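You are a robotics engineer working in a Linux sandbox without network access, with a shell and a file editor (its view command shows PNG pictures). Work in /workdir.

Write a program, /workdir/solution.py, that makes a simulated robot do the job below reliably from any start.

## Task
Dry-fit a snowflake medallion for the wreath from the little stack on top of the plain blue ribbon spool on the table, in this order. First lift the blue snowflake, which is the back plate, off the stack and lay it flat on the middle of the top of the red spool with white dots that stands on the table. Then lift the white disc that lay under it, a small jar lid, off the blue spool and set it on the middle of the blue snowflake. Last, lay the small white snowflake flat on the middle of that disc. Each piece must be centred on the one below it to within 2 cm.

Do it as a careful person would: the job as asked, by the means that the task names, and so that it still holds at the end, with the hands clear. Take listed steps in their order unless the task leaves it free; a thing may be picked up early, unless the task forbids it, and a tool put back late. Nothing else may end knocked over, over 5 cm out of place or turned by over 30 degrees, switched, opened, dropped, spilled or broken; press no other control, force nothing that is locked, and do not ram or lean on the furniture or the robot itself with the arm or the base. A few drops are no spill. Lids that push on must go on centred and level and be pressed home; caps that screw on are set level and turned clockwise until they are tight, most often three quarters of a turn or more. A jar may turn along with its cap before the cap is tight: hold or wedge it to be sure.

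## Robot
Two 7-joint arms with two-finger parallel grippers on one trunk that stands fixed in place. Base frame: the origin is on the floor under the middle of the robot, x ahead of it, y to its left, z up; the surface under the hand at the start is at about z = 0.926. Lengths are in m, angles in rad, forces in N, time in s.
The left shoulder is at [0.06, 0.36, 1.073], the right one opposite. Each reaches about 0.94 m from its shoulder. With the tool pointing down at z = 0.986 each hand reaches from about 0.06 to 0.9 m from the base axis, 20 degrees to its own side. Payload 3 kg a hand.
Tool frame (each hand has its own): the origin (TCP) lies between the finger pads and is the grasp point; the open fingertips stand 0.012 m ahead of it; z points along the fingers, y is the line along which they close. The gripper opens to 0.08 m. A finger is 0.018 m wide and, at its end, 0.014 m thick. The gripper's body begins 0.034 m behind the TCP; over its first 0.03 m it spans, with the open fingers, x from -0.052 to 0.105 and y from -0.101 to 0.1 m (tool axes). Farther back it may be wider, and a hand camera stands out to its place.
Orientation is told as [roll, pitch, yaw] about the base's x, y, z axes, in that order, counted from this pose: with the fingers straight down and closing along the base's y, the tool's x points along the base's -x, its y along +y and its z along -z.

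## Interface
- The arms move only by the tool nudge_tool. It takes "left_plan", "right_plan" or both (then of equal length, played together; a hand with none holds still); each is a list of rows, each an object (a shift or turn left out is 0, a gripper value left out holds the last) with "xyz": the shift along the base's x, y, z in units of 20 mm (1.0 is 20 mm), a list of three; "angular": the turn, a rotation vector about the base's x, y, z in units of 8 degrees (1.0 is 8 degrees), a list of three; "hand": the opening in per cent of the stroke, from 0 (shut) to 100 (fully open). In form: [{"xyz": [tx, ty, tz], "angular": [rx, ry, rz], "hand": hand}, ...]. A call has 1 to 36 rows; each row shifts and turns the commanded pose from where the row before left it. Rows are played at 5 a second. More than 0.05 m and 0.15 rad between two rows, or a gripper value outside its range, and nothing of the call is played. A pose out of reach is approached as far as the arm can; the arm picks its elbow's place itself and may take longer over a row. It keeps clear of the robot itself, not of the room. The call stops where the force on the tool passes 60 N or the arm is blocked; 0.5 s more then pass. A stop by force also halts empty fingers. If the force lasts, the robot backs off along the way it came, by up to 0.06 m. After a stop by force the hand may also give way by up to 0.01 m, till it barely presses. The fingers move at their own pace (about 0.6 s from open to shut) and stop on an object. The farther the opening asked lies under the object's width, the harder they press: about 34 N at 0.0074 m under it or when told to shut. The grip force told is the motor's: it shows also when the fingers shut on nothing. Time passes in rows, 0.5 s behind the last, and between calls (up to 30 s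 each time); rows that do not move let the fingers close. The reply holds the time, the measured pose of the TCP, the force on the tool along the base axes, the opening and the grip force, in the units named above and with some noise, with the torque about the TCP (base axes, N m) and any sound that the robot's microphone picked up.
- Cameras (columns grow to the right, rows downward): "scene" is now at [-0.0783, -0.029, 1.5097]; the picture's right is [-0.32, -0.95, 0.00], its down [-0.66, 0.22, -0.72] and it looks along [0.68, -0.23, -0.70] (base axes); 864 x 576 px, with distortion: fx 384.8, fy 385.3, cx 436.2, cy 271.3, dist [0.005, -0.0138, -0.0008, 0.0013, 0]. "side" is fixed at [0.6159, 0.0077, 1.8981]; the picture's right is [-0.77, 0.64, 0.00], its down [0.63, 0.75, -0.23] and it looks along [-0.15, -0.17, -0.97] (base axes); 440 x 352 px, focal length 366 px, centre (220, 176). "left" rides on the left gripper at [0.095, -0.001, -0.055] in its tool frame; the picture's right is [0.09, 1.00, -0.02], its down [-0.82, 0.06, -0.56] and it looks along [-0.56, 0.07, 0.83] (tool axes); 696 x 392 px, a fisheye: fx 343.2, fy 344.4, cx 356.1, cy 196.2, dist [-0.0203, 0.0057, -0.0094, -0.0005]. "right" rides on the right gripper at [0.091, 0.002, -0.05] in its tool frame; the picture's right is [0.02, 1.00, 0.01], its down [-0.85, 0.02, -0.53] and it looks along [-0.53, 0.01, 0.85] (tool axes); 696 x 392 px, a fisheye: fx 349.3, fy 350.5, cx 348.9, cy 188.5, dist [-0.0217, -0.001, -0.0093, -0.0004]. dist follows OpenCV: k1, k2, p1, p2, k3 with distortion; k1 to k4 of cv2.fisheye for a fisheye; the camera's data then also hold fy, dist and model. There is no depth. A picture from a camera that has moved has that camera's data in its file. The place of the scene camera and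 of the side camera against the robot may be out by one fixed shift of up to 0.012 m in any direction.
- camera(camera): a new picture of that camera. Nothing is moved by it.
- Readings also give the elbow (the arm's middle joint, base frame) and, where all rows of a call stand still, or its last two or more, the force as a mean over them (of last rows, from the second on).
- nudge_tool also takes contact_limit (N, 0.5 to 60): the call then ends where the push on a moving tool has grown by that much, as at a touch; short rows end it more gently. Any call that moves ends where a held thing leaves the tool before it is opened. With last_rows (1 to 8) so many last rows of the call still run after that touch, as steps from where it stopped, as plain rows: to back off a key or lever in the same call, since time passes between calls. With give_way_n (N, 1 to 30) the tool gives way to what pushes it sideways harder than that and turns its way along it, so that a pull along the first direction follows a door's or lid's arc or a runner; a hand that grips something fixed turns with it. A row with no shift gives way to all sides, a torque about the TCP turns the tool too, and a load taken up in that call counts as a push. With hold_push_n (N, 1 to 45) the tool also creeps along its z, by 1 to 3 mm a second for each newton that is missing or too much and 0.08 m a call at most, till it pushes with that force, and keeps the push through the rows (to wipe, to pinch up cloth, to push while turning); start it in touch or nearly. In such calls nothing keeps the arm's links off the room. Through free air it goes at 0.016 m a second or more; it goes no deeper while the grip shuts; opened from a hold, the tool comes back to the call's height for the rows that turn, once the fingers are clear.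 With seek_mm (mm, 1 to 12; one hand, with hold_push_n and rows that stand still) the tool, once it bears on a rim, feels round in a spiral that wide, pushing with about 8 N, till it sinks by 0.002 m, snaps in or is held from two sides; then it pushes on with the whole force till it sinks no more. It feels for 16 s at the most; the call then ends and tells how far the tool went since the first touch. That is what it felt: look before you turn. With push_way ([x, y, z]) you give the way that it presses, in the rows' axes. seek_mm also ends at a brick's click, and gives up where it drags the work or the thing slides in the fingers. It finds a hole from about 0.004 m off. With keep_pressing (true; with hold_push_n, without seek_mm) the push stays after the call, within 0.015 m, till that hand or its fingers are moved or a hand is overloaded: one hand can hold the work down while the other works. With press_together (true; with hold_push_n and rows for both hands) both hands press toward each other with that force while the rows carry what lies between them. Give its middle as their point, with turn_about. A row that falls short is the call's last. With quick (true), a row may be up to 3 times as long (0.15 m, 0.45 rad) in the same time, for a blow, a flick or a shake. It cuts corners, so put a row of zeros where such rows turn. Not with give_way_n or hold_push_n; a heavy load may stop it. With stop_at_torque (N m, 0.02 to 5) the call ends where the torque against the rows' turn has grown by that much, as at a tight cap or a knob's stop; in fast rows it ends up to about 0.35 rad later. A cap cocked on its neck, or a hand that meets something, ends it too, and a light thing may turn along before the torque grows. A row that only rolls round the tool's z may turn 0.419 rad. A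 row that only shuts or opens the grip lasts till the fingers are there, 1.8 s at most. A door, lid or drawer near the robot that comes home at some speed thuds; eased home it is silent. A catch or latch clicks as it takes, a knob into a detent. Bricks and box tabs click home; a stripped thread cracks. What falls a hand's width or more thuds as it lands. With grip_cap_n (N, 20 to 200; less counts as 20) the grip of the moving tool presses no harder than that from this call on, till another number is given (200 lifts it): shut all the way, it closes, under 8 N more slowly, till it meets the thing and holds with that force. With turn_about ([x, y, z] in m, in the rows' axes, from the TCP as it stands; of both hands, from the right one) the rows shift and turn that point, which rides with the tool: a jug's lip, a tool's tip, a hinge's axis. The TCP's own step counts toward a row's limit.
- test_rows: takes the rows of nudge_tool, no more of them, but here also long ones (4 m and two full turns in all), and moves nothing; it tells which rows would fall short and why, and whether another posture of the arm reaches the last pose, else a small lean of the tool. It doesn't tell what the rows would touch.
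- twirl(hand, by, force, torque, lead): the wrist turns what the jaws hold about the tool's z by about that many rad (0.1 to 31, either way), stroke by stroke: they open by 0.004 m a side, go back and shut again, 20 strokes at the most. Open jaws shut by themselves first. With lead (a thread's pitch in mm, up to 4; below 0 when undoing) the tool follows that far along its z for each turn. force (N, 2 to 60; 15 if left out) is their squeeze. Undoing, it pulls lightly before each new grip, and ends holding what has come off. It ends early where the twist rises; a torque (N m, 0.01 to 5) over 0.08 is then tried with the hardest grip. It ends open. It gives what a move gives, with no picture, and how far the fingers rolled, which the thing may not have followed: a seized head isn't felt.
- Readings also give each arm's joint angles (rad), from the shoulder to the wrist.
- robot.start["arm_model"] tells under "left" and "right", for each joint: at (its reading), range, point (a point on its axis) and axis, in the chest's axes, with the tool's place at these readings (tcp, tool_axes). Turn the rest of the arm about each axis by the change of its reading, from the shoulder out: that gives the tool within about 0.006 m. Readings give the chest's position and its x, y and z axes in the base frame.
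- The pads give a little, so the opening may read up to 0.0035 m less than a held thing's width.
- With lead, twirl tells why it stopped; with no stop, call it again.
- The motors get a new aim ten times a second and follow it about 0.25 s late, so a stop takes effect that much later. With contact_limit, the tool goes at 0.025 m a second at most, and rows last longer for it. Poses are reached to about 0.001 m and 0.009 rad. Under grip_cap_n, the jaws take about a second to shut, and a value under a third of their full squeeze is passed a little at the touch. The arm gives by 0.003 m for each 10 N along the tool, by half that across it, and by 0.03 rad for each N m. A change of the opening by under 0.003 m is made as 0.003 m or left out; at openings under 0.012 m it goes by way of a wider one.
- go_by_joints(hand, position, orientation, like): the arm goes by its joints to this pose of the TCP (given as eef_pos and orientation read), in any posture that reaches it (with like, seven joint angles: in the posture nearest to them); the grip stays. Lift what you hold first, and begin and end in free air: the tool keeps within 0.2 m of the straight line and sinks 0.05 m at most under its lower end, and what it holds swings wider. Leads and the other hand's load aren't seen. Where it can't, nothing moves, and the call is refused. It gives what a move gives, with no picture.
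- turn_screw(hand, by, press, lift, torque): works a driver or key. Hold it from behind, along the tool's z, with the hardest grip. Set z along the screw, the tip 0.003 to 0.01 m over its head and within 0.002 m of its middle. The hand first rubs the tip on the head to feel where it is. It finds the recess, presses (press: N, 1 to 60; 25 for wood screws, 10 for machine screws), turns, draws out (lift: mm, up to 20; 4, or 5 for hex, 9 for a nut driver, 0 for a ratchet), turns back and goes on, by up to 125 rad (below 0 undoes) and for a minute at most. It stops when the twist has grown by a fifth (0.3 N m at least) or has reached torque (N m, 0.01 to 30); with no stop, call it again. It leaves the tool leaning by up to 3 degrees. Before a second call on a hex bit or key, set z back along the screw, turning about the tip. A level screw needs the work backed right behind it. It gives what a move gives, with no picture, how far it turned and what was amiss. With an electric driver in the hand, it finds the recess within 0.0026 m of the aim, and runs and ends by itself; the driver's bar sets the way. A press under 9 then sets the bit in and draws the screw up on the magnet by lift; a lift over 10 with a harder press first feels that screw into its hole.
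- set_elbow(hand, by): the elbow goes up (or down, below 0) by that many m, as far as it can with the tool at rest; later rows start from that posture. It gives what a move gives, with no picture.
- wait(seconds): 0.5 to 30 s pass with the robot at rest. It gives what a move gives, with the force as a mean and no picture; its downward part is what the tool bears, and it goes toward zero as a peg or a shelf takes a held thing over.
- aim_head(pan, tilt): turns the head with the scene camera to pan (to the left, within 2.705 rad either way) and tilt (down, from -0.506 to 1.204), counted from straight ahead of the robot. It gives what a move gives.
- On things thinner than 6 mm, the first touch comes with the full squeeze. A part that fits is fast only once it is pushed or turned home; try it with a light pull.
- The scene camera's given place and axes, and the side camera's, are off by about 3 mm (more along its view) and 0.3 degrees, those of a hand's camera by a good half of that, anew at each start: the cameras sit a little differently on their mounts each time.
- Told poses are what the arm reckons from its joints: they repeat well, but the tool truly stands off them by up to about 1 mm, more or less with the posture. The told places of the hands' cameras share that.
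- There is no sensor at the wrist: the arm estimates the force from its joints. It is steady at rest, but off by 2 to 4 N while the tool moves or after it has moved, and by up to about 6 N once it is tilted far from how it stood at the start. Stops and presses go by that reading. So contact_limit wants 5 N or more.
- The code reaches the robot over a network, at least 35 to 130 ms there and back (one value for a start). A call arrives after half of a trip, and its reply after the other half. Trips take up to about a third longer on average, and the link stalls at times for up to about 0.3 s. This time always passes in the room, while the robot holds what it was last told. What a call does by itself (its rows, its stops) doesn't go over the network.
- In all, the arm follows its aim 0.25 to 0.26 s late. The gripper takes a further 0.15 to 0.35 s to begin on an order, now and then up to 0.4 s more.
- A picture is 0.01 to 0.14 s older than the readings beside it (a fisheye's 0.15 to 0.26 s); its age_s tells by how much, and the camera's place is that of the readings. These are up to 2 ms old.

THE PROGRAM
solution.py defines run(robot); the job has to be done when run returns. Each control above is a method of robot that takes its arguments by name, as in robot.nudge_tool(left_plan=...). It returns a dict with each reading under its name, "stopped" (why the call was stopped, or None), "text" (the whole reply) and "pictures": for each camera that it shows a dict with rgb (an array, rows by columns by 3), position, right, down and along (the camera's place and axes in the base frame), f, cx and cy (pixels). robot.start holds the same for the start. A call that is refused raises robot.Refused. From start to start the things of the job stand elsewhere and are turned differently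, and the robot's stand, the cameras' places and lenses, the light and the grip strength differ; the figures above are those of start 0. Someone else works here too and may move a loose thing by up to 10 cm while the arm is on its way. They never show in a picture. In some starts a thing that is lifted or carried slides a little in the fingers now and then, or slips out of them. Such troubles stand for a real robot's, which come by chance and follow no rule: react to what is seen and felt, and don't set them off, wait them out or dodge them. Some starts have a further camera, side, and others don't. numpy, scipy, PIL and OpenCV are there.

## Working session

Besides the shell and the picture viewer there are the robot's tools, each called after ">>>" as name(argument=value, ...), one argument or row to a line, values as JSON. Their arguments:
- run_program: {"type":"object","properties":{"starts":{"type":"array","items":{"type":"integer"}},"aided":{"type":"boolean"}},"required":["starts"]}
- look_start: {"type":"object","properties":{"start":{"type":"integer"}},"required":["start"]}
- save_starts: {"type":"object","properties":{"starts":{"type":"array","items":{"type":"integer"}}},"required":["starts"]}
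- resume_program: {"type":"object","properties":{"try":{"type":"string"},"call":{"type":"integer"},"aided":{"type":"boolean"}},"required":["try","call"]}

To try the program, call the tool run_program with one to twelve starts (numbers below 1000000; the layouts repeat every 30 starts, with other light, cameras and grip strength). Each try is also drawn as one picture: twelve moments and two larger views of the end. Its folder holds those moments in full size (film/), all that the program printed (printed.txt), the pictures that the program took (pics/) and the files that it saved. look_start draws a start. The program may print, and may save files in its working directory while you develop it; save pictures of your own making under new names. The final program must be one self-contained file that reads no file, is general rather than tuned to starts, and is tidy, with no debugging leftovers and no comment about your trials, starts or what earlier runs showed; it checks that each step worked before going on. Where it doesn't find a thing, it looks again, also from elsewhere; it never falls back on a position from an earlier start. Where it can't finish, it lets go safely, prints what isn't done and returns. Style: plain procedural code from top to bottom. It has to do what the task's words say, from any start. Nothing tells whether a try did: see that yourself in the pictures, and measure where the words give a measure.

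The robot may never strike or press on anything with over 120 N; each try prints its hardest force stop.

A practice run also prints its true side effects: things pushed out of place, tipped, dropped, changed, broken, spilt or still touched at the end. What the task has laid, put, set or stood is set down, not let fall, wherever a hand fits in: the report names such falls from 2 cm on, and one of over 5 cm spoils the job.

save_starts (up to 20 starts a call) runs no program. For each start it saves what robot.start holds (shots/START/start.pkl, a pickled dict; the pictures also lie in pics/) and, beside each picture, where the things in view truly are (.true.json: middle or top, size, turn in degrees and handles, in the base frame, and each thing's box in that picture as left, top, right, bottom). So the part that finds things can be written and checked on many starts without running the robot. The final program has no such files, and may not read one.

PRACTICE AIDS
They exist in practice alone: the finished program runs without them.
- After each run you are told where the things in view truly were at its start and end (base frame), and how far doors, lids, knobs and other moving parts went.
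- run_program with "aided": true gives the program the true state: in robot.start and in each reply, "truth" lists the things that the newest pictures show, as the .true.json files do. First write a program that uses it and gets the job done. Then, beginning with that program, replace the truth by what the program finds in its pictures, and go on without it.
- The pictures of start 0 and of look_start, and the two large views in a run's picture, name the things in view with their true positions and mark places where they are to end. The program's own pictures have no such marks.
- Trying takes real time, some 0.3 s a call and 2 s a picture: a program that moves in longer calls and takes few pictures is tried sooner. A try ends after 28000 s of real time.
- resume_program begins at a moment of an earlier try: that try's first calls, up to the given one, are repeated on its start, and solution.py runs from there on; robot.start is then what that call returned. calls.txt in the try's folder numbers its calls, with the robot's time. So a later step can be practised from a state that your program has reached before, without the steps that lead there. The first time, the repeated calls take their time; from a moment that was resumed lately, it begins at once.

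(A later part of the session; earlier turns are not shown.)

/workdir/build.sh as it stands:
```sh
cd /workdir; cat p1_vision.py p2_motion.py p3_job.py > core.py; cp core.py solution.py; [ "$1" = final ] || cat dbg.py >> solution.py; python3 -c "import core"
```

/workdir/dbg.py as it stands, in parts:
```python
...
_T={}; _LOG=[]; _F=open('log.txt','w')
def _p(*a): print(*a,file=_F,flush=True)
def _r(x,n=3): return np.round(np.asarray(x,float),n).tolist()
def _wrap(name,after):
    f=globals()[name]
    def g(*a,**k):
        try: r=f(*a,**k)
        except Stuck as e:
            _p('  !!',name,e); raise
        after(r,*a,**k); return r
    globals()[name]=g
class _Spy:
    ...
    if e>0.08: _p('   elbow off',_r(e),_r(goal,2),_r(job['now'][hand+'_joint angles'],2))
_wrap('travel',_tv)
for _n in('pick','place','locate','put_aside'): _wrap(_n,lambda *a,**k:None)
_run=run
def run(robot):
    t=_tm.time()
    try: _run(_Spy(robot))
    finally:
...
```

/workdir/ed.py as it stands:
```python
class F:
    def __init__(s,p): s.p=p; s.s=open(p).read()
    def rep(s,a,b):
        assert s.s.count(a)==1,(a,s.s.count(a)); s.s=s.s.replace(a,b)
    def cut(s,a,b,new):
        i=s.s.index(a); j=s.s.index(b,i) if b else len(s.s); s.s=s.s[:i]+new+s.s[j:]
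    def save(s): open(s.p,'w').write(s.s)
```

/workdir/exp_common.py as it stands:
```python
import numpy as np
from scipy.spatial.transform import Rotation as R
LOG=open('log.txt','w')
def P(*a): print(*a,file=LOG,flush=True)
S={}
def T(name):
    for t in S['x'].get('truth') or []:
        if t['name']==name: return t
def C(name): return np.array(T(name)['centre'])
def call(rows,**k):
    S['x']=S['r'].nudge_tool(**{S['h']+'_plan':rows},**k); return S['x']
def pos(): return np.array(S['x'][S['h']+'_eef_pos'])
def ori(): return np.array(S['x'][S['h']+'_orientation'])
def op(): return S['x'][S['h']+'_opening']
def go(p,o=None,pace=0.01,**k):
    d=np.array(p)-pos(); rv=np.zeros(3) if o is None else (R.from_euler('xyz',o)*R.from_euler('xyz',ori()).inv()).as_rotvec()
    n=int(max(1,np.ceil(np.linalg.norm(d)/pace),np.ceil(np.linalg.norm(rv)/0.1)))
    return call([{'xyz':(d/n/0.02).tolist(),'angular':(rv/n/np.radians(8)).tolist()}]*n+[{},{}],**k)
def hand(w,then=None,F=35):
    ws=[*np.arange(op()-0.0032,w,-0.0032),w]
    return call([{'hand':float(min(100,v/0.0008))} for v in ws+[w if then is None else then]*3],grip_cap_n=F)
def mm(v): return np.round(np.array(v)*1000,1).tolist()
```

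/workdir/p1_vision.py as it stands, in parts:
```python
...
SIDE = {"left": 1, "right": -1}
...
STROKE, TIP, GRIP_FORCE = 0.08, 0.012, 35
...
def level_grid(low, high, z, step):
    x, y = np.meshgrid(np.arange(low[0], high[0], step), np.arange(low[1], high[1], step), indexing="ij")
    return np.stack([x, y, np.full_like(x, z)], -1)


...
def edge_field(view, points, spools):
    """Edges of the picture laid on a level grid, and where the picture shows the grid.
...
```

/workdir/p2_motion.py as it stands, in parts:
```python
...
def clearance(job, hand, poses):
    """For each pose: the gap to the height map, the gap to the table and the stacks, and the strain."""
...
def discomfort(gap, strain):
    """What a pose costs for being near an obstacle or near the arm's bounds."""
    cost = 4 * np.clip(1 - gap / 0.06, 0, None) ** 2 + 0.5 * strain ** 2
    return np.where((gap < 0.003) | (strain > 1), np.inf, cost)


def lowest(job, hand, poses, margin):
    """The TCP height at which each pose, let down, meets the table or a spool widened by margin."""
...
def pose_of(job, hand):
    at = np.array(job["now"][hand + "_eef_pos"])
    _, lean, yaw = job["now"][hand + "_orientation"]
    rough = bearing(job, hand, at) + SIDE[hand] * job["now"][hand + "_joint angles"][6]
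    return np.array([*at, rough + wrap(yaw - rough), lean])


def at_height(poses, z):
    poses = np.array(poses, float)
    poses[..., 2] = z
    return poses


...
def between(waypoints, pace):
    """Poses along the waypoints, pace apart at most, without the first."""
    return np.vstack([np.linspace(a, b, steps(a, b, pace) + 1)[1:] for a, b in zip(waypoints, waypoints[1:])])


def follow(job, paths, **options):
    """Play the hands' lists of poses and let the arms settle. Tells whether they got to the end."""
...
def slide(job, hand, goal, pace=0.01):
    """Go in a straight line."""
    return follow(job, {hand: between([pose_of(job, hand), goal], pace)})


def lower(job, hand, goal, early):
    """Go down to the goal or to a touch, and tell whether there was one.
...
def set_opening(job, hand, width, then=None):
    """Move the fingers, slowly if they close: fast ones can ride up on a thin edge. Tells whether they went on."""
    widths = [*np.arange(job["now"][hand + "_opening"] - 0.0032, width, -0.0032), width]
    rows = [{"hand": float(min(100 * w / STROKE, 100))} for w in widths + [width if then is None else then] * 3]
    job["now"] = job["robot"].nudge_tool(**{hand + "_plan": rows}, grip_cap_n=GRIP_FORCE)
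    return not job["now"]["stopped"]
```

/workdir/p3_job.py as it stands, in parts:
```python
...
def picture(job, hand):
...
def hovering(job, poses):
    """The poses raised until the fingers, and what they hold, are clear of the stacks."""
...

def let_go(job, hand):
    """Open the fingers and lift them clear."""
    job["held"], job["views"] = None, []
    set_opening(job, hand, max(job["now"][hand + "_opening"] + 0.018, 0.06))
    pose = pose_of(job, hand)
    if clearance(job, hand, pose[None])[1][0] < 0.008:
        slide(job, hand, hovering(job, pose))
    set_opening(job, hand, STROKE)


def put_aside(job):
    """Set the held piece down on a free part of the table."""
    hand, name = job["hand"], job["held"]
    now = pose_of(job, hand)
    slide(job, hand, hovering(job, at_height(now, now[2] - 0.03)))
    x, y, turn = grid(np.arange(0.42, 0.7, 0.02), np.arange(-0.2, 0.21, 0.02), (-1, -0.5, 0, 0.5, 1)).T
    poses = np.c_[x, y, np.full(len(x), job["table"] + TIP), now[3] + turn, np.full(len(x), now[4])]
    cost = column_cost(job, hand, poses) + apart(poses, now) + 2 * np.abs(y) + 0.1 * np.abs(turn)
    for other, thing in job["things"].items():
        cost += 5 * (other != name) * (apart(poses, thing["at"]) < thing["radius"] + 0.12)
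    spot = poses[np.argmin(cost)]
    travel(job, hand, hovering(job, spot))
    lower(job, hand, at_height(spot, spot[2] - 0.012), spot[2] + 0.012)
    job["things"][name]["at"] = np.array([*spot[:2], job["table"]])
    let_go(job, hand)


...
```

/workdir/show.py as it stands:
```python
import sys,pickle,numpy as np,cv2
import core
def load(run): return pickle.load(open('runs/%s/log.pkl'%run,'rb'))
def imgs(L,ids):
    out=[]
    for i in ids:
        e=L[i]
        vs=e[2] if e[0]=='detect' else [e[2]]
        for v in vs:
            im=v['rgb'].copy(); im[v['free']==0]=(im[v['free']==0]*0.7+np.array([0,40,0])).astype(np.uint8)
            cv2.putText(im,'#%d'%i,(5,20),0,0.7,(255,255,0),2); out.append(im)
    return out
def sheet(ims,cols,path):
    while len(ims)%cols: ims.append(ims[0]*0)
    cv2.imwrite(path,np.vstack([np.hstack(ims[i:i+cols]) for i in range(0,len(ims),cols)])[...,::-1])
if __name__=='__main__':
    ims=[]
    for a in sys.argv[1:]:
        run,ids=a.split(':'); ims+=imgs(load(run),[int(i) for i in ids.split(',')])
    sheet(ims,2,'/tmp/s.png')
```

```bash
cd /workdir && cat > callof.py <<'E'
import sys,re
for run in sys.argv[1:]:
    calls=[(int(l.split()[0]),float(l.split()[1]),l.split()[3]) for l in open('runs/%s/calls.txt'%run)]
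    out=[]
    for l in open('runs/%s/log.txt'%run):
        if ' PLAN ' in l:
            t=float(l.split()[0]); out.append((l.split()[2],next(c[0] for c in calls if c[1]>t+0.6 and c[2]=='camera'),l.split('[')[1].split(']')[0].split(',')[-1]))
    print(run,out)
E
python3 callof.py 015_start{5,6,7,8,14,16,21,22,23,25,28,29}; grep -h "grip 0.04" runs/015_start{5,14,16,7}/log.txt
cp exp_common.py solution.py; cat >> solution.py <<'E'
def run(robot):
    N="white jar lid"
    S.update(r=robot,h='right'); x=call([{}]); S['h']=min(('left','right'),key=lambda h:x[h+'_eef_pos'][2]); robot.camera(camera=S['h']); call([{}])
    home=C(N); rng=np.random.default_rng(1); h=T(N)['size'][2]; D=T(N)['size'][0]; yaw0=ori()[2]; P(T(N))
    for i in range(36):
        F=(20,35)[i%2]; dz=rng.uniform(1,8); dx=rng.uniform(-1.5,1.5)/1000
        c=C(N); yaw=yaw0+rng.uniform(-.3,.3)
        if np.linalg.norm(c-home)>0.02: P('lost'); break
        go([c[0]+dx*np.cos(yaw),c[1]+dx*np.sin(yaw),home[2]+h/2+dz/1000],[0,0,yaw])
        hand(D-0.006,0,F); w=op(); z=pos()[2]; g=S['x'][S['h']+'_grip_force']
        go([home[0],home[1],z+0.005]); go([home[0],home[1],z+0.0005])
        c0=C(N); rel=c0-pos(); hand(w+0.014); c1=C(N); t1=T(N)['tilt']
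        out=''
        if np.linalg.norm((c1-c0)[:2])>0.005:
            for k in range(4):
                go(pos()-[0,0,0.002*(k>0)],contact_limit=8); c2=C(N); hand(op()+0.004); c3=C(N); out+=' down%d:%s %s'%(k,mm(c3-c2),T(N)['tilt'])
                if np.linalg.norm(c3-c2)<0.0012: break
        P('F',F,g,'top',round(-(rel[2]+h/2)*1000,1),'w',w,'moved',round(np.linalg.norm((c1-c0)[:2])*1000,1),mm(c1-c0)[2],t1,out)
        hand(0.075)
E
```

```text
015_start5 [('blue', 47, ' -0.1'), ('lid', 67, ' -0.1'), ('white', 88, ' 0.0')]
015_start6 [('blue', 48, ' 0.0'), ('lid', 68, ' -0.1'), ('white', 88, ' 0.0')]
015_start7 [('blue', 48, ' 0.0'), ('blue', 92, ' 0.0'), ('lid', 114, ' 0.0'), ('lid', 146, ' 0.0'), ('white', 170, ' 0.0')]
015_start8 [('blue', 48, ' -0.1'), ('lid', 68, ' -0.1'), ('white', 88, ' 0.0')]
015_start14 [('blue', 47, ' -0.1'), ('lid', 67, ' -0.1'), ('white', 88, ' 0.0')]
015_start16 [('blue', 47, ' -0.1'), ('lid', 67, ' -0.1'), ('white', 88, ' 0.0')]
015_start21 [('blue', 48, ' 0.0'), ('lid', 68, ' 0.0'), ('white', 88, ' 0.0')]
015_start22 [('blue', 47, ' 0.0'), ('lid', 67, ' 0.0'), ('lid', 83, ' 0.0'), ('white', 107, ' 0.0')]
015_start23 [('blue', 48, ' -0.1'), ('lid', 68, ' -0.1'), ('white', 88, ' 0.0')]
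015_start25 [('blue', 47, ' 0.0'), ('lid', 67, ' 0.0'), ('white', 88, ' 0.0')]
015_start28 [('blue', 48, ' 0.0'), ('lid', 76, ' 0.0'), ('lid', 84, ' 0.0'), ('white', 104, ' 0.0')]
015_start29 [('blue', 47, ' 0.0'), ('lid', 67, ' -0.1'), ('white', 87, ' 0.0')]
   grip 0.0481 31.5 z 0.9692
   grip 0.045 35.3 z 0.9171
   grip 0.0496 35.3 z 1.0492
   grip 0.0484 30.3 z 1.0019
   grip 0.0488 31.4 z 0.9287
```

>>> resume_program(
  try="015_start7",
  call=114,
  aided=true,
)

```text
start 7: the program ran to its end; ended at 604 s after 235 calls; force stops 0; side effects: snowflake was dropped, not set down; the hand isn't clear of kit jar/cap; picture: runs/021_start7/film.png
truly, at the start (base frame, m): blue snowflake ornament middle [0.63, 0.038, 0.998], turned -92.0 degrees; spare dotted ribbon spool middle [0.714, -0.107, 0.948], turned 46.0 degrees; white jar lid middle [0.63, 0.038, 0.99], turned -92.0 degrees; white snowflake ornament middle [0.422, -0.274, 0.912], turned -166.0 degrees; spare plain ribbon spool middle [0.63, 0.038, 0.948], turned -92.0 degrees; red hat mesh square middle [0.666, -0.482, 0.938], its own corners [[0.527, -0.436, 0.976], [0.529, -0.521, 0.992], [0.804, -0.522, 0.995], [0.802, -0.431, 0.977]], 54% lying open; cutting mat middle [0.864, 0.136, 0.911], turned -92.0 degrees; zip tie middle [0.886, 0.034, 0.941]; mesh petal middle [0.878, -0.167, 0.938], its own corners [[0.883, -0.084, 0.933], [0.863, -0.244, 0.943], [0.874, -0.246, 0.949], [0.89, -0.085, 0.933]], 61% lying open; wire clip jaw middle [0.761, 0.433, 0.923], turned to -0.0 degrees (shut 0.0, open 30.0); wire clip middle [0.77, 0.435, 0.924], turned -105.0 degrees
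truly, at the end (base frame, m): blue snowflake ornament middle [0.714, -0.108, 0.986], turned 33.0 degrees; spare dotted ribbon spool middle [0.714, -0.107, 0.948], turned 46.0 degrees; white jar lid middle [0.629, 0.038, 0.99], turned -105.0 degrees; white snowflake ornament middle [0.422, -0.274, 0.912], turned -166.0 degrees; spare plain ribbon spool middle [0.631, 0.037, 0.948], turned -92.0 degrees; zip tie middle [0.886, 0.034, 0.941]; cutting mat middle [0.864, 0.136, 0.911], turned -92.0 degrees; zip tie middle [0.889, -0.016, 0.941]; zip tie head end middle [0.895, 0.04, 0.932]; zip tie head end middle [0.899, -0.01, 0.932]; zip tie middle [0.922, 0.053, 0.941]; zip tie middle [0.928, 0.003, 0.941]; zip tie head end middle [0.931, 0.059, 0.932]; zip tie head end middle [0.937, 0.009, 0.932]; mesh petal middle [0.878, -0.167, 0.938], its own corners [[0.883, -0.084, 0.933], [0.863, -0.244, 0.943], [0.874, -0.246, 0.949], [0.89, -0.085, 0.933]], 61% lying open; zip tie middle [0.957, 0.074, 0.941]
truly, parts that move: wire clip jaw turns from 0 (shut) to 30 (open) degrees: -0 at the start, -0 to -0 on the way, -0 at the end
```

```bash
cd /workdir && head -1 runs/021_start7/log.txt; tail -n +2 runs/021_start7/log.txt | sort -k2,2n -k5,5n
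```

```text
{'name': 'white jar lid', 'centre': [0.63, 0.038, 0.99], 'size': [0.05, 0.05, 0.013], 'yaw': -92.0, 'tilt': 0, 'foot_top_z': [0.984, 0.996]}
F 20 17.1 top 1.3 w 0.0488 moved 0.0 -1.0 0 
F 20 16.3 top 1.6 w 0.0491 moved 0.0 -1.0 0 
F 20 16.9 top 1.7 w 0.0495 moved 7.1 0.0 1  down0:[2.0, -1.0, 0.0] 1 down1:[1.0, -1.0, 0.0] 1 down2:[1.0, -1.0, 0.0] 1 down3:[1.0, -2.0, 0.0] 0
F 20 16.5 top 1.9 w 0.0488 moved 6.4 -1.0 0  down0:[1.0, -1.0, 0.0] 0 down1:[0.0, 0.0, 0.0] 0
F 20 16.4 top 2.5 w 0.0488 moved 0.0 0.0 0 
F 20 17.0 top 2.7 w 0.0491 moved 0.0 -1.0 0 
F 20 19.1 top 2.9 w 0.0488 moved 7.1 0.0 0  down0:[0.0, 0.0, 0.0] 0
F 20 17.2 top 3.9 w 0.0491 moved 0.0 -1.0 0 
F 20 17.4 top 4.4 w 0.0488 moved 0.0 0.0 0 
F 20 16.5 top 5.3 w 0.0491 moved 0.0 0.0 0 
F 20 16.6 top 5.6 w 0.0491 moved 5.8 -1.0 0  down0:[0.0, 0.0, 0.0] 0
F 20 16.8 top 5.7 w 0.0491 moved 0.0 -1.0 0 
F 20 16.3 top 6.0 w 0.0484 moved 0.0 -1.0 0 
F 20 16.4 top 6.9 w 0.0491 moved 0.0 0.0 0 
F 20 16.8 top 7.1 w 0.0488 moved 0.0 0.0 0 
F 20 16.1 top 7.2 w 0.0491 moved 1.0 -1.0 0 
F 20 16.2 top 7.8 w 0.0488 moved 0.0 0.0 0 
F 20 16.8 top 8.2 w 0.0488 moved 0.0 0.0 0 
F 35 32.4 top 0.0 w 0.0488 moved 0.0 -1.0 0 
F 35 32.2 top 0.7 w 0.0484 moved 0.0 -1.0 0 
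F 35 33.7 top 1.2 w 0.0484 moved 0.0 0.0 0 
F 35 31.5 top 1.3 w 0.0488 moved 0.0 -1.0 0 
F 35 30.7 top 1.6 w 0.0491 moved 0.0 0.0 0 
F 35 31.8 top 1.9 w 0.0491 moved 2.8 -5.0 0 
F 35 35.1 top 3.3 w 0.0488 moved 0.0 0.0 0 
F 35 32.6 top 3.5 w 0.0488 moved 0.0 0.0 0 
F 35 32.1 top 3.6 w 0.0488 moved 0.0 -1.0 0 
F 35 32.5 top 3.6 w 0.0488 moved 0.0 -1.0 0 
F 35 30.5 top 3.8 w 0.0491 moved 0.0 0.0 0 
F 35 32.8 top 4.2 w 0.0488 moved 1.0 0.0 0 
F 35 31.5 top 5.9 w 0.0488 moved 0.0 0.0 0 
F 35 32.3 top 6.4 w 0.0484 moved 0.0 0.0 0 
F 35 33.1 top 6.8 w 0.0488 moved 0.0 -1.0 0 
F 35 32.3 top 7.1 w 0.0488 moved 0.0 -1.0 0 
F 35 32.6 top 7.3 w 0.0488 moved 0.0 0.0 0 
F 35 32.2 top 7.6 w 0.0484 moved 0.0 0.0 0 
```

```bash
cd /workdir && cp exp_common.py solution.py; cat >> solution.py <<'E'
def run(robot):
    S.update(r=robot,h='right'); call([{}]); robot.camera(camera='right'); call([{}])
    N="blue snowflake ornament" if op()>0.052 else "white jar lid"
    def L(tag): P(tag,S['x']['time_s'],mm(pos()),ori().tolist(),'op',op(),'piece',mm(C(N)),T(N)['tilt'],T(N)['yaw'],(S['x']['stopped'] or '')[:20],S['x']['right_ft_force'])
    L('start'); w=op(); hand(w+0.006); L('open')
    go(pos()-[0,0,0.012],pace=0.0015,contact_limit=6); L('press')
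    p0=pos(); yaw=ori()[2]; X=np.array([np.cos(yaw),np.sin(yaw),0]); tip=p0-[0,0,0.012]+[0,0,0.001]
    def lean(a): go(tip+X*0.012*np.sin(a)+[0,0,0.012*np.cos(a)+0.009*abs(np.sin(a))],[0,a,yaw],contact_limit=10); L('lean %.2f'%a)
    hand(op()+0.004); L('open')
    for a in (0.2,0.35,0):
        lean(a)
    hand(op()+0.004); L('open')
    for a in (-0.2,-0.35,0):
        lean(a)
    hand(op()+0.004); L('open'); robot.camera(camera='right')
    go(pos()+[0,0,0.014]); L('up'); robot.camera(camera='right')
E
```

```text
(no output)
```

>>> resume_program(
  try="015_start7",
  call=55,
  aided=true,
)

```text
start 7: the program ran to its end; ended at 112 s after 17 calls; force stops 0; side effects: the hand isn't clear of snowflake; picture: runs/022_start7/film.png
truly, at the start (base frame, m): blue snowflake ornament middle [0.63, 0.038, 0.998], turned -92.0 degrees; spare dotted ribbon spool middle [0.714, -0.107, 0.948], turned 46.0 degrees; white jar lid middle [0.63, 0.038, 0.99], turned -92.0 degrees; white snowflake ornament middle [0.422, -0.274, 0.912], turned -166.0 degrees; spare plain ribbon spool middle [0.63, 0.038, 0.948], turned -92.0 degrees; red hat mesh square middle [0.666, -0.482, 0.938], its own corners [[0.527, -0.436, 0.976], [0.529, -0.521, 0.992], [0.804, -0.522, 0.995], [0.802, -0.431, 0.977]], 54% lying open; cutting mat middle [0.864, 0.136, 0.911], turned -92.0 degrees; zip tie middle [0.886, 0.034, 0.941]; mesh petal middle [0.878, -0.167, 0.938], its own corners [[0.883, -0.084, 0.933], [0.863, -0.244, 0.943], [0.874, -0.246, 0.949], [0.89, -0.085, 0.933]], 61% lying open; wire clip jaw middle [0.761, 0.433, 0.923], turned to -0.0 degrees (shut 0.0, open 30.0); wire clip middle [0.77, 0.435, 0.924], turned -105.0 degrees
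truly, at the end (base frame, m): blue snowflake ornament middle [0.717, -0.11, 0.986], turned -93.0 degrees; spare dotted ribbon spool middle [0.714, -0.107, 0.948], turned 46.0 degrees; white jar lid middle [0.63, 0.038, 0.99], turned -92.0 degrees; white snowflake ornament middle [0.422, -0.274, 0.912], turned -166.0 degrees; spare plain ribbon spool middle [0.63, 0.038, 0.948], turned -92.0 degrees; mesh petal middle [0.878, -0.167, 0.938], its own corners [[0.883, -0.084, 0.933], [0.863, -0.244, 0.943], [0.874, -0.246, 0.949], [0.89, -0.085, 0.933]], 61% lying open; zip tie middle [0.889, -0.016, 0.941]; zip tie middle [0.886, 0.034, 0.941]; mesh petal middle [0.908, -0.217, 0.941], its own corners [[0.899, -0.152, 0.944], [0.902, -0.297, 0.944], [0.916, -0.297, 0.95], [0.913, -0.152, 0.95]], 61% lying open; zip tie head end middle [0.895, 0.04, 0.932]; zip tie middle [0.928, 0.003, 0.941]; zip tie head end middle [0.937, 0.009, 0.932]; zip tie middle [0.922, 0.053, 0.941]; mesh petal middle [0.974, -0.16, 0.956], its own corners [[0.942, -0.088, 0.946], [0.997, -0.254, 0.973], [1.01, -0.249, 0.971], [0.955, -0.083, 0.949]], 68% lying open; zip tie head end middle [0.931, 0.059, 0.932]; mesh petal middle [0.963, -0.22, 0.944], its own corners [[0.942, -0.141, 0.944], [0.973, -0.318, 0.954], [0.987, -0.316, 0.956], [0.956, -0.139, 0.947]], 69% lying open
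truly, parts that move: wire clip jaw turns from 0 (shut) to 30 (open) degrees: -0 at the start, -0 to -0 on the way, -0 at the end
```

>>> resume_program(
  try="015_start7",
  call=121,
  aided=true,
)

```text
start 7: the program ran to its end; ended at 237 s after 17 calls; force stops 0; side effects: snowflake was dropped, not set down; the hand isn't clear of kit jar/cap; picture: runs/023_start7/film.png
truly, at the start (base frame, m): blue snowflake ornament middle [0.63, 0.038, 0.998], turned -92.0 degrees; spare dotted ribbon spool middle [0.714, -0.107, 0.948], turned 46.0 degrees; white jar lid middle [0.63, 0.038, 0.99], turned -92.0 degrees; white snowflake ornament middle [0.422, -0.274, 0.912], turned -166.0 degrees; spare plain ribbon spool middle [0.63, 0.038, 0.948], turned -92.0 degrees; red hat mesh square middle [0.666, -0.482, 0.938], its own corners [[0.527, -0.436, 0.976], [0.529, -0.521, 0.992], [0.804, -0.522, 0.995], [0.802, -0.431, 0.977]], 54% lying open; cutting mat middle [0.864, 0.136, 0.911], turned -92.0 degrees; zip tie middle [0.886, 0.034, 0.941]; mesh petal middle [0.878, -0.167, 0.938], its own corners [[0.883, -0.084, 0.933], [0.863, -0.244, 0.943], [0.874, -0.246, 0.949], [0.89, -0.085, 0.933]], 61% lying open; wire clip jaw middle [0.761, 0.433, 0.923], turned to -0.0 degrees (shut 0.0, open 30.0); wire clip middle [0.77, 0.435, 0.924], turned -105.0 degrees
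truly, at the end (base frame, m): blue snowflake ornament middle [0.714, -0.107, 0.986], turned 33.0 degrees; spare dotted ribbon spool middle [0.714, -0.107, 0.948], turned 46.0 degrees; white jar lid middle [0.716, -0.11, 0.994], turned -93.0 degrees; white snowflake ornament middle [0.422, -0.274, 0.912], turned -166.0 degrees; spare plain ribbon spool middle [0.63, 0.038, 0.948], turned -92.0 degrees; mesh petal middle [0.878, -0.167, 0.938], its own corners [[0.883, -0.084, 0.933], [0.863, -0.244, 0.943], [0.874, -0.246, 0.949], [0.89, -0.085, 0.933]], 61% lying open; zip tie middle [0.889, -0.016, 0.941]; zip tie head end middle [0.899, -0.01, 0.932]; zip tie middle [0.886, 0.034, 0.941]; mesh petal middle [0.908, -0.217, 0.941], its own corners [[0.899, -0.152, 0.944], [0.902, -0.297, 0.944], [0.916, -0.297, 0.95], [0.913, -0.152, 0.95]], 61% lying open; zip tie head end middle [0.895, 0.04, 0.932]; zip tie middle [0.928, 0.003, 0.941]; zip tie head end middle [0.937, 0.009, 0.932]; zip tie middle [0.922, 0.053, 0.941]; mesh petal middle [0.974, -0.16, 0.956], its own corners [[0.942, -0.088, 0.946], [0.997, -0.254, 0.973], [1.01, -0.249, 0.971], [0.955, -0.083, 0.949]], 68% lying open; mesh petal middle [0.963, -0.22, 0.944], its own corners [[0.942, -0.141, 0.944], [0.973, -0.318, 0.954], [0.987, -0.316, 0.956], [0.956, -0.139, 0.947]], 69% lying open
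truly, parts that move: wire clip jaw turns from 0 (shut) to 30 (open) degrees: -0 at the start, -0 to -0 on the way, -0 at the end
```

```bash
cd /workdir && cat runs/022_start7/log.txt; echo; cat runs/023_start7/log.txt
```

```text
start 93.7 [715.0, -107.2, 996.4] [0.003, -0.005, 0.494] op 0.0562 piece [714.0, -107.0, 989.0] 1 -92.0  [0.0, -1.5, -0.3]
open 95.5 [715.0, -107.2, 996.4] [0.003, -0.005, 0.485] op 0.062 piece [715.0, -110.0, 991.0] 5 -91.0  [0.1, -1.3, -0.4]
press 96.9 [714.8, -107.1, 995.7] [0.002, -0.005, 0.485] op 0.062 piece [715.0, -110.0, 990.0] 5 -91.0 stopped in row 4 (ri [0.0, -1.5, 0.2]
open 98.3 [714.7, -107.1, 995.7] [0.002, -0.005, 0.485] op 0.0659 piece [716.0, -112.0, 990.0] 4 -91.0  [0.0, -1.5, -0.3]
lean 0.20 99.8 [717.7, -106.4, 997.7] [-0.002, 0.197, 0.493] op 0.0659 piece [718.0, -112.0, 993.0] 12 -91.0  [0.5, -1.0, -1.0]
lean 0.35 101.2 [717.9, -105.2, 999.1] [-0.002, 0.351, 0.482] op 0.0659 piece [719.0, -110.0, 997.0] 22 -94.0  [-0.3, -2.2, 0.3]
lean 0.00 103.0 [714.7, -107.2, 996.8] [0.003, 0.0, 0.485] op 0.0659 piece [717.0, -110.0, 986.0] 0 -93.0  [0.8, -0.3, 0.8]
open 104.4 [714.8, -107.2, 996.8] [0.003, 0.0, 0.485] op 0.0702 piece [717.0, -110.0, 986.0] 0 -93.0  [0.9, -0.3, 0.8]
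lean -0.20 105.9 [713.0, -108.2, 998.5] [-0.002, -0.201, 0.485] op 0.0702 piece [717.0, -110.0, 986.0] 0 -93.0  [0.7, -1.2, 0.3]
lean -0.35 107.3 [711.1, -108.3, 999.2] [0.0, -0.347, 0.483] op 0.0702 piece [717.0, -110.0, 986.0] 0 -93.0  [1.6, -1.0, -0.2]
lean 0.00 109.1 [714.4, -107.4, 996.6] [0.002, 0.003, 0.487] op 0.0702 piece [717.0, -110.0, 986.0] 0 -93.0  [1.1, -1.0, 0.2]
open 110.8 [714.4, -107.5, 996.6] [0.002, 0.003, 0.487] op 0.0741 piece [717.0, -110.0, 986.0] 0 -93.0  [1.1, -0.9, 0.3]
up 112.3 [714.2, -107.4, 1010.3] [0.002, 0.003, 0.487] op 0.0741 piece [717.0, -110.0, 986.0] 0 -93.0  [1.1, -1.2, 0.3]

start 217.7 [713.8, -108.6, 1006.9] [-0.002, 0.005, 0.609] op 0.0484 piece [714.0, -108.0, 995.0] 0 -92.0  [-0.3, -0.7, 0.0]
open 219.5 [713.8, -108.6, 1006.9] [-0.002, 0.005, 0.607] op 0.0542 piece [716.0, -110.0, 995.0] 0 -93.0  [-0.2, -0.7, 0.1]
press 221.1 [714.1, -109.1, 1005.7] [-0.005, 0.003, 0.607] op 0.0542 piece [716.0, -110.0, 994.0] 0 -93.0 stopped in row 5 (ri [-0.2, -1.3, -1.0]
open 222.4 [714.6, -108.4, 1005.5] [0.002, 0.009, 0.608] op 0.0585 piece [716.0, -110.0, 994.0] 0 -93.0  [0.2, -1.4, -0.4]
lean 0.20 223.8 [714.9, -107.8, 1008.0] [0.0, 0.19, 0.606] op 0.0585 piece [716.0, -110.0, 994.0] 0 -93.0  [0.0, -1.6, 1.3]
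lean 0.35 225.2 [717.9, -106.5, 1009.5] [-0.003, 0.351, 0.604] op 0.0585 piece [716.0, -110.0, 994.0] 0 -93.0  [0.2, -0.9, -1.1]
lean 0.00 227.0 [713.7, -110.1, 1006.4] [0.0, 0.005, 0.613] op 0.0585 piece [716.0, -110.0, 994.0] 0 -93.0  [0.7, -0.7, 0.6]
open 228.7 [713.7, -110.0, 1006.4] [0.0, 0.005, 0.613] op 0.0624 piece [716.0, -110.0, 994.0] 0 -93.0  [0.8, -0.7, 0.7]
lean -0.20 230.3 [712.1, -110.4, 1008.4] [0.009, -0.201, 0.6] op 0.0624 piece [716.0, -110.0, 994.0] 0 -93.0  [0.8, 0.1, 0.5]
lean -0.35 231.7 [711.0, -111.6, 1009.8] [-0.007, -0.353, 0.612] op 0.0624 piece [716.0, -110.0, 994.0] 0 -93.0  [0.5, -1.6, 1.8]
lean 0.00 233.4 [713.8, -109.2, 1005.8] [0.0, 0.004, 0.605] op 0.0624 piece [716.0, -110.0, 994.0] 0 -93.0  [0.1, -2.0, 0.6]
open 235.2 [713.8, -109.2, 1005.8] [0.0, 0.004, 0.605] op 0.0663 piece [716.0, -110.0, 994.0] 0 -93.0  [0.1, -2.0, 0.5]
up 236.7 [713.8, -109.2, 1019.1] [0.0, 0.004, 0.605] op 0.0663 piece [716.0, -110.0, 994.0] 0 -93.0  [-1.0, -1.4, 0.0]
```

```bash
cd /workdir
python3 - <<'E'
from ed import F
f=F('p3_job.py')
f.cut('def let_go(job, hand):','def put_aside(job):','''def stays_behind(job, hand):
    """Lift the open fingers a little, and tell whether the piece between them keeps to the ground or the hand."""
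    pose = pose_of(job, hand)
    before = picture(job, hand)
    slide(job, hand, at_height(pose, pose[2] + 0.012))
    after = picture(job, hand)

    def likeness(depth, rise):
        plane = level_grid(pose - 0.028, pose + 0.028, pose[2] - depth, 0.0005)
        (first, seen_first), (second, seen_second) = edge_field(before, plane, ()), edge_field(after, plane + rise, ())
        first, second = first * seen_second, second * seen_first
        return np.vdot(first, second).real / (np.linalg.norm(first) * np.linalg.norm(second) + 1e-9)

    stayed = max(likeness(depth, 0) for depth in np.arange(0.002, 0.015, 0.002))
    came_along = likeness(0.008, after["position"] - before["position"])
    job["dbg"] = (stayed, came_along, before, after, pose)
    return stayed > came_along + 0.1


def rub_off(job, hand, pose, rock):
    """Press a piece that hangs on an open finger against its seat, and rock the hand."""
    lower(job, hand, at_height(pose, pose[2] - 0.006), pose[2] + 0.002)
    poses = pose_of(job, hand) + np.outer([0, rock], [0, 0, 0, 0, 1])
    ground = lowest(job, hand, poses, 0.004)
    poses[:, 2] += 0.001 + ground - ground[0]
    gap, _, strain = clearance(job, hand, poses)
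    if np.isfinite(discomfort(gap, strain)[1]):
        follow(job, {hand: between(poses[[0, 1, 1, 1, 0]], 0.005)}, contact_limit=12)


def let_go(job, hand):
    """Open the fingers, see that no piece hangs on them, and lift them clear."""
    was_held, job["held"], job["views"] = job["held"], None, []
    pose = pose_of(job, hand)
    set_opening(job, hand, max(job["now"][hand + "_opening"] + 0.009, 0.05))
    for rock in (0.35, -0.35, 0.45, -0.45, 0.55) if was_held else ():
        if stays_behind(job, hand):
            break
        rub_off(job, hand, pose, rock)
    if clearance(job, hand, pose[None])[1][0] < 0.008:
        slide(job, hand, hovering(job, pose))
    set_opening(job, hand, STROKE)


''')
f.save()
f=F('dbg.py')
f.rep("_wrap('travel',_tv)","""_wrap('travel',_tv)
def _sb(r,job,hand):
    d=job.get('dbg')
    if d: _LOG.append(('stay',None,d[2:4],d[4]))
    _p('   stays#%d'%(len(_LOG)-1),r,_r(d[:2],2) if d else '')
_wrap('stays_behind',_sb)""")
f.save()
E
cat > harness.py <<'E'

def _mini(robot,hand):
    robot=_Spy(robot); now=robot.wait(seconds=0.5); cam=robot.camera(camera=hand)['pictures'][hand]; now=robot.wait(seconds=0.5)
    S=_T['spare dotted ribbon spool']; top=S['centre'][2]+S['size'][2]/2
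    axes=Rotation.from_euler("xyz", now[hand + "_orientation"]).as_matrix() * [-1, 1, -1]
    job={'robot':robot,'now':now,'hand':hand,'held':'lid','things':{'red spool':{'at':np.array([*S['centre'][:2],top]),'radius':S['size'][0]/2}},'white':{},'radius':{},
      'shoulder':{h:np.array([0.06,0.36*s,1.073]) for h,s in SIDE.items()},'twist range':{h:(-2.9,2.9) for h in SIDE},'mount error':{h:np.zeros(3) for h in SIDE},
      'mount':{hand:((cam["position"] - np.array(now[hand + "_eef_pos"])) @ axes,np.array([cam["right"], cam["down"], cam["along"]]) @ axes)},
      'table':top-S['size'][2],'floor':top-S['size'][2],'room':np.ones((5,5,5))}
    return job
def run(robot):
    job=_mini(robot,'right'); let_go(job,'right'); _pk.dump(_LOG,open('log.pkl','wb'))
E
bash build.sh; cat harness.py >> solution.py
```

```text
(no output)
```

>>> resume_program(
  try="015_start7",
  call=55,
  aided=true,
)

```text
start 7: the program ran to its end; ended at 113 s after 18 calls; force stops 0; side effects: none; picture: runs/024_start7/film.png
truly, at the start (base frame, m): blue snowflake ornament middle [0.63, 0.038, 0.998], turned -92.0 degrees; spare dotted ribbon spool middle [0.714, -0.107, 0.948], turned 46.0 degrees; white jar lid middle [0.63, 0.038, 0.99], turned -92.0 degrees; white snowflake ornament middle [0.422, -0.274, 0.912], turned -166.0 degrees; spare plain ribbon spool middle [0.63, 0.038, 0.948], turned -92.0 degrees; red hat mesh square middle [0.666, -0.482, 0.938], its own corners [[0.527, -0.436, 0.976], [0.529, -0.521, 0.992], [0.804, -0.522, 0.995], [0.802, -0.431, 0.977]], 54% lying open; cutting mat middle [0.864, 0.136, 0.911], turned -92.0 degrees; zip tie middle [0.886, 0.034, 0.941]; mesh petal middle [0.878, -0.167, 0.938], its own corners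 [[0.883, -0.084, 0.933], [0.863, -0.244, 0.943], [0.874, -0.246, 0.949], [0.89, -0.085, 0.933]], 61% lying open; wire clip jaw middle [0.761, 0.433, 0.923], turned to -0.0 degrees (shut 0.0, open 30.0); wire clip middle [0.77, 0.435, 0.924], turned -105.0 degrees
truly, at the end (base frame, m): blue snowflake ornament middle [0.717, -0.108, 0.986], turned -88.0 degrees; spare dotted ribbon spool middle [0.714, -0.107, 0.948], turned 46.0 degrees; white jar lid middle [0.63, 0.038, 0.99], turned -92.0 degrees; white snowflake ornament middle [0.422, -0.274, 0.912], turned -166.0 degrees; spare plain ribbon spool middle [0.63, 0.038, 0.948], turned -92.0 degrees; mesh petal middle [0.878, -0.167, 0.938], its own corners [[0.883, -0.084, 0.933], [0.863, -0.244, 0.943], [0.874, -0.246, 0.949], [0.89, -0.085, 0.933]], 61% lying open; zip tie middle [0.889, -0.016, 0.941]; zip tie head end middle [0.899, -0.01, 0.932]; zip tie middle [0.886, 0.034, 0.941]; mesh petal middle [0.908, -0.217, 0.941], its own corners [[0.899, -0.152, 0.944], [0.902, -0.297, 0.944], [0.916, -0.297, 0.95], [0.913, -0.152, 0.95]], 61% lying open; zip tie head end middle [0.895, 0.04, 0.932]; zip tie middle [0.928, 0.003, 0.941]; zip tie head end middle [0.937, 0.009, 0.932]; mesh petal middle [0.974, -0.16, 0.956], its own corners [[0.942, -0.088, 0.946], [0.997, -0.254, 0.973], [1.01, -0.249, 0.971], [0.955, -0.083, 0.949]], 68% lying open; zip tie middle [0.922, 0.053, 0.941]; mesh petal middle [0.963, -0.22, 0.944], its own corners [[0.942, -0.141, 0.944], [0.973, -0.318, 0.954], [0.987, -0.316, 0.956], [0.956, -0.139, 0.947]], 69% lying open
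truly, parts that move: wire clip jaw turns from 0 (shut) to 30 (open) degrees: -0 at the start, -0 to -0 on the way, -0 at the end
```

>>> resume_program(
  try="015_start7",
  call=121,
  aided=true,
)

```text
start 7: the program ran to its end; ended at 230 s after 13 calls; force stops 0; side effects: snowflake was dropped, not set down; picture: runs/025_start7/film.png
truly, at the start (base frame, m): blue snowflake ornament middle [0.63, 0.038, 0.998], turned -92.0 degrees; spare dotted ribbon spool middle [0.714, -0.107, 0.948], turned 46.0 degrees; white jar lid middle [0.63, 0.038, 0.99], turned -92.0 degrees; white snowflake ornament middle [0.422, -0.274, 0.912], turned -166.0 degrees; spare plain ribbon spool middle [0.63, 0.038, 0.948], turned -92.0 degrees; red hat mesh square middle [0.666, -0.482, 0.938], its own corners [[0.527, -0.436, 0.976], [0.529, -0.521, 0.992], [0.804, -0.522, 0.995], [0.802, -0.431, 0.977]], 54% lying open; cutting mat middle [0.864, 0.136, 0.911], turned -92.0 degrees; zip tie middle [0.886, 0.034, 0.941]; mesh petal middle [0.878, -0.167, 0.938], its own corners [[0.883, -0.084, 0.933], [0.863, -0.244, 0.943], [0.874, -0.246, 0.949], [0.89, -0.085, 0.933]], 61% lying open; wire clip jaw middle [0.761, 0.433, 0.923], turned to -0.0 degrees (shut 0.0, open 30.0); wire clip middle [0.77, 0.435, 0.924], turned -105.0 degrees
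truly, at the end (base frame, m): blue snowflake ornament middle [0.714, -0.107, 0.986], turned 33.0 degrees; spare dotted ribbon spool middle [0.714, -0.107, 0.948], turned 46.0 degrees; white jar lid middle [0.717, -0.11, 0.994], turned -93.0 degrees; white snowflake ornament middle [0.422, -0.274, 0.912], turned -166.0 degrees; spare plain ribbon spool middle [0.63, 0.038, 0.948], turned -92.0 degrees; mesh petal middle [0.878, -0.167, 0.938], its own corners [[0.883, -0.084, 0.933], [0.863, -0.244, 0.943], [0.874, -0.246, 0.949], [0.89, -0.085, 0.933]], 61% lying open; zip tie middle [0.889, -0.016, 0.941]; zip tie head end middle [0.899, -0.01, 0.932]; zip tie middle [0.886, 0.034, 0.941]; mesh petal middle [0.908, -0.217, 0.941], its own corners [[0.899, -0.152, 0.944], [0.902, -0.297, 0.944], [0.916, -0.297, 0.95], [0.913, -0.152, 0.95]], 61% lying open; zip tie head end middle [0.895, 0.04, 0.932]; zip tie middle [0.928, 0.003, 0.941]; zip tie head end middle [0.937, 0.009, 0.932]; mesh petal middle [0.974, -0.16, 0.956], its own corners [[0.942, -0.088, 0.946], [0.997, -0.254, 0.973], [1.01, -0.249, 0.971], [0.955, -0.083, 0.949]], 68% lying open; zip tie middle [0.922, 0.053, 0.941]; mesh petal middle [0.963, -0.22, 0.944], its own corners [[0.942, -0.141, 0.944], [0.973, -0.318, 0.954], [0.987, -0.316, 0.956], [0.956, -0.139, 0.947]], 69% lying open
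truly, parts that move: wire clip jaw turns from 0 (shut) to 30 (open) degrees: -0 at the start, -0 to -0 on the way, -0 at the end
```

```bash
cd /workdir && cat runs/024_start7/log.txt; echo; cat runs/025_start7/log.txt; cat runs/015_start28/log.txt | cut -c1-190
```

```text
   stays#0 False [0.04, 0.7]
   lower True z [0.7147, -0.1072, 0.9955, 0.496, -0.005] z-expected mm 2.1 F [1.4, -1.2, 0.4] gap [0.93]
   stays#1 False [0.04, 0.71]
   lower True z [0.715, -0.1071, 0.9955, 0.496, -0.005] z-expected mm 2.1 F [1.1, -0.2, 0.5] gap [0.93]
   stays#2 True [0.8, -0.02]

   stays#0 False [0.12, 0.69]
   lower False z [0.7146, -0.1083, 1.0016, 0.608, 0.0] z-expected mm -2.3 F [-0.2, -1.3, -1.3] gap [0.93]
   stays#1 True [0.59, 0.1]
19.0 survey table 0.9032 [('red spool', [0.682, -0.256, 0.973], 0.53), ('blue spool', [0.655, 0.009, 0.973], 0.8)]
33.4 CAL right [-0.4, -2.2, -0.2]
48.8 CAL left [0.4, 3.7, 0.2]
54.3 detect#1 red spool left aim [0.682, -0.256, 0.973] ([0.6757, -0.2563, 0.968], 'r', 0.0509, 'sc', 0.6, 2, 'slope', [0.0, 0.0]) ERR [-1.3, -0.3, -1.0] -1.1 tilt 0
58.9 detect#2 blue spool left aim [0.655, 0.009, 0.973] ([0.6513, 0.0082, 0.9688], 'r', 0.0509, 'sc', 0.67, 2, 'slope', [0.0, 0.0]) ERR [-0.7, 0.2, -0.2] -1.1 tilt 0
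58.9 detect#3 blue snowflake left aim [0.651, 0.008, 0.969] ([0.6511, 0.0082, 0.9847], 'r', 0.0346, 'sc', 0.68, 2, 'slope', [0.0, 0.0]) ERR [-0.9, 0.2, -1.3] -0.4 tilt 0
58.9 PLAN blue snowflake right [0.651, 0.008, 0.99, 0.452, 0.0] gap/work/strain [0.219, -0.012, 0.0]
   shift#4 flake  [4.6, 1.0, 0.0]
   lower False z [0.6503, 0.0082, 0.9905, 0.452, -0.002] z-expected mm 1.0 F [-0.9, 0.8, 0.1] gap [0.219]
   grip 0.056 21.3 z 0.9903
   shift#5 spool held [1.4, 0.3, 0.0]
   lower True z [0.6758, -0.2573, 0.9819, 0.454, -0.004] z-expected mm 0.9 F [0.0, 1.1, -1.8] gap [0.099]
108.3 detect#6 blue snowflake right aim [0.676, -0.256, 0.972] None
114.0 detect#7 blue snowflake right aim [0.676, -0.256, 0.972] None
120.7 detect#8 blue snowflake right aim [0.676, -0.256, 0.972] ([0.6757, -0.2553, 0.9748], 'r', 0.035, 'sc', 0.47, 2, 'slope', [0.0, 0.0]) ERR [-0.3, 0.7, 0.8] -0.0 tilt 0
120.7 detect#9 red spool right aim [0.676, -0.256, 0.968] ([0.6773, -0.2556, 0.9712], 'r', 0.0523, 'sc', 0.4, 2, 'slope', [0.0, 0.0]) ERR [0.3, 0.4, 2.2] 0.3 tilt 0
   elbow off 0.082 [0.63, 0.01, 1.1, 2.36, 0.0] [-0.1, 0.55, 0.89, 1.45, -0.43, 1.34, -1.55]
127.4 detect#10 lid right aim [0.651, 0.008, 0.985] ([0.6512, 0.0092, 0.9838], 'r', 0.025, 'sc', 0.65, 2, 'slope', [0.0, 0.0]) ERR [-0.8, 1.2, 1.8] 0.5 tilt 0
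127.4 PLAN lid right [0.651, 0.009, 0.986, 0.524, 0.0] gap/work/strain [0.212, -0.012, 0.0]
   shift#11 lid  [inf, inf, inf]
  !! pick the lid is no longer where it was measured
142.8 detect#12 lid right aim [0.651, 0.009, 0.984] ([0.6514, 0.0078, 0.9826], 'r', 0.0251, 'sc', 0.83, 2, 'slope', [0.0, 0.0]) ERR [-0.6, -0.2, 0.6] 0.6 tilt 0
142.8 PLAN lid right [0.651, 0.008, 0.985, 0.524, 0.0] gap/work/strain [0.212, -0.012, 0.0]
   shift#13 lid  [2.3, 1.5, 0.0]
   lower False z [0.6505, 0.0074, 0.9845, 0.523, -0.003] z-expected mm -0.3 F [-0.6, -1.5, -1.9] gap [0.212]
   grip 0.0482 21.7 z 0.9845
   shift#14 spool held [-0.3, -0.3, 0.0]
   lower True z [0.6751, -0.2564, 0.9888, 0.524, -0.005] z-expected mm -2.3 F [1.0, -0.5, -0.8] gap [0.107]
178.3 detect#15 lid right aim [0.676, -0.255, 0.988] ([0.6761, -0.2551, 0.9905], 'r', 0.0246, 'sc', 0.6, 2, 'slope', [0.0, 0.0]) ERR [-0.9, -0.1, 4.5] 0.1 tilt 0
178.3 detect#16 red spool right aim [0.677, -0.256, 0.971] ([0.6764, -0.2559, 0.9763], 'r', 0.0516, 'sc', 0.41, 2, 'slope', [0.0, 0.0]) ERR [-0.6, 0.1, 7.3] -0.4 tilt 0
   hints white snowflake [[0.432, 0.059, 0.904], [0.812, -0.382, 0.904], [0.551, -0.075, 0.904]]
188.0 detect#17 white snowflake right aim [0.432, 0.059, 0.904] ([0.4301, 0.0577, 0.9009], 'r', 0.0358, 'sc', 0.87, 2, 'slope', [0.0, 0.0]) ERR [0.1, 0.7, -0.1] 0.8 tilt 0
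188.0 PLAN white snowflake right [0.43, 0.058, 0.906, 1.24, 0.0] gap/work/strain [0.366, -0.021, 0.027]
   shift#18 flake  [1.6, 2.1, 0.0]
   lower True z [0.4306, 0.0579, 0.9096, 1.239, 0.003] z-expected mm 1.0 F [0.5, 0.9, -2.6] gap [0.365]
   lower True z [0.43, 0.057, 0.9095, 1.241, 0.002] z-expected mm 0.9 F [1.5, 0.4, -1.5] gap [0.365]
   grip 0.0554 20.6 z 0.9095
   shift#19 spool held [-0.3, -1.4, 0.0]
   lower True z [0.6761, -0.2556, 0.9982, 1.239, 0.0] z-expected mm -8.8 F [0.6, 1.6, -1.6] gap [0.104]
232.1 detect#20 white snowflake right aim [0.676, -0.255, 0.997] None
237.1 detect#21 white snowflake right aim [0.676, -0.255, 0.997] None
244.6 detect#22 white snowflake right aim [0.676, -0.255, 0.997] None
249.5 detect#23 white snowflake right aim [0.676, -0.365, 0.903] None
257.8 detect#24 white snowflake right aim [0.676, -0.145, 0.903] None
264.1 detect#25 white snowflake right aim [0.566, -0.255, 0.903] ([0.6759, -0.2555, 0.991], 'r', 0.0359, 'sc', 0.35, 2, 'slope', [0.0, 0.0]) ERR [0.9, -0.5, 1.0] 0.9 tilt 0
271.2 detect#26 white snowflake right aim [0.676, -0.255, 0.991] None
276.8 detect#27 white snowflake right aim [0.786, -0.255, 0.903] None
303.5 survey table 0.9018 [('red spool', [0.68, -0.256, 0.972], 0.48), ('blue spool', [0.652, 0.009, 0.972], 0.82), ('blue snowflake', [0.676, -0.255, 0.975], 0.47), ('lid', [0.676, -0.255, 
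   hints white snowflake [[0.812, -0.383, 0.903], [0.758, -0.379, 0.903], [0.533, -0.286, 0.903]]
   elbow off 0.108 [0.8, -0.32, 1.0, 1.77, 0.4] [-0.46, 0.94, 1.01, 1.23, -1.15, 1.49, -1.23]
   elbow off 0.159 [0.76, -0.36, 1.01, 1.77, 0.0] [-0.82, 0.94, 1.24, 1.42, -0.89, 1.39, -1.34]
318.5 detect#29 white snowflake right aim [0.812, -0.383, 0.903] None
   elbow off 0.165 [0.73, -0.33, 1.0, 2.17, 0.4] [-0.86, 0.76, 1.24, 1.77, -1.2, 1.24, -1.42]
   elbow off 0.186 [0.71, -0.36, 1.01, 1.77, 0.0] [-1.01, 0.85, 1.33, 1.69, -0.86, 1.31, -1.27]
323.7 detect#30 white snowflake right aim [0.758, -0.379, 0.903] None
   elbow off 0.152 [0.52, -0.23, 1.0, 1.96, 0.4] [-1.33, 0.51, 1.82, 2.35, -0.96, 1.23, -0.92]
   elbow off 0.254 [0.51, -0.28, 1.01, 1.96, 0.0] [-1.57, 0.85, 1.87, 2.4, -0.86, 1.23, -1.14]
331.7 detect#31 white snowflake right aim [0.533, -0.286, 0.903] None
  !! locate the white snowflake is nowhere to be seen
   elbow off 0.131 [0.66, -0.2, 1.1, 1.97, 0.4] [-0.72, 0.56, 1.35, 1.74, -0.94, 1.47, -1.14]
   elbow off 0.176 [0.65, -0.25, 1.11, 1.97, 0.0] [-1.04, 0.7, 1.56, 1.76, -0.71, 1.42, -1.33]
339.7 detect#32 white snowflake right aim [0.676, -0.255, 0.997] ([0.6748, -0.2549, 0.9918], 'r', 0.0357, 'sc', 0.34, 2, 'slope', [0.0, 0.0]) ERR [-0.2, 0.1, 1.8] 0.7 tilt 0
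339.7 detect#33 red spool right aim [0.68, -0.256, 0.972] ([0.6767, -0.2557, 0.9721], 'r', 0.0523, 'sc', 0.4, 2, 'slope', [0.0, 0.0]) ERR [-0.3, 0.3, 3.1] 0.3 tilt 0
   elbow off 0.174 [0.45, -0.53, 1.32, 0.0, 0.0] [-2.25, 0.67, 2.33, 1.76, -0.49, 1.84, 0.06]
real 415 cpu 60
```

```bash
cd /workdir && python3 show.py 015_start28:1,6,15,20
```

```text
(no output)
```

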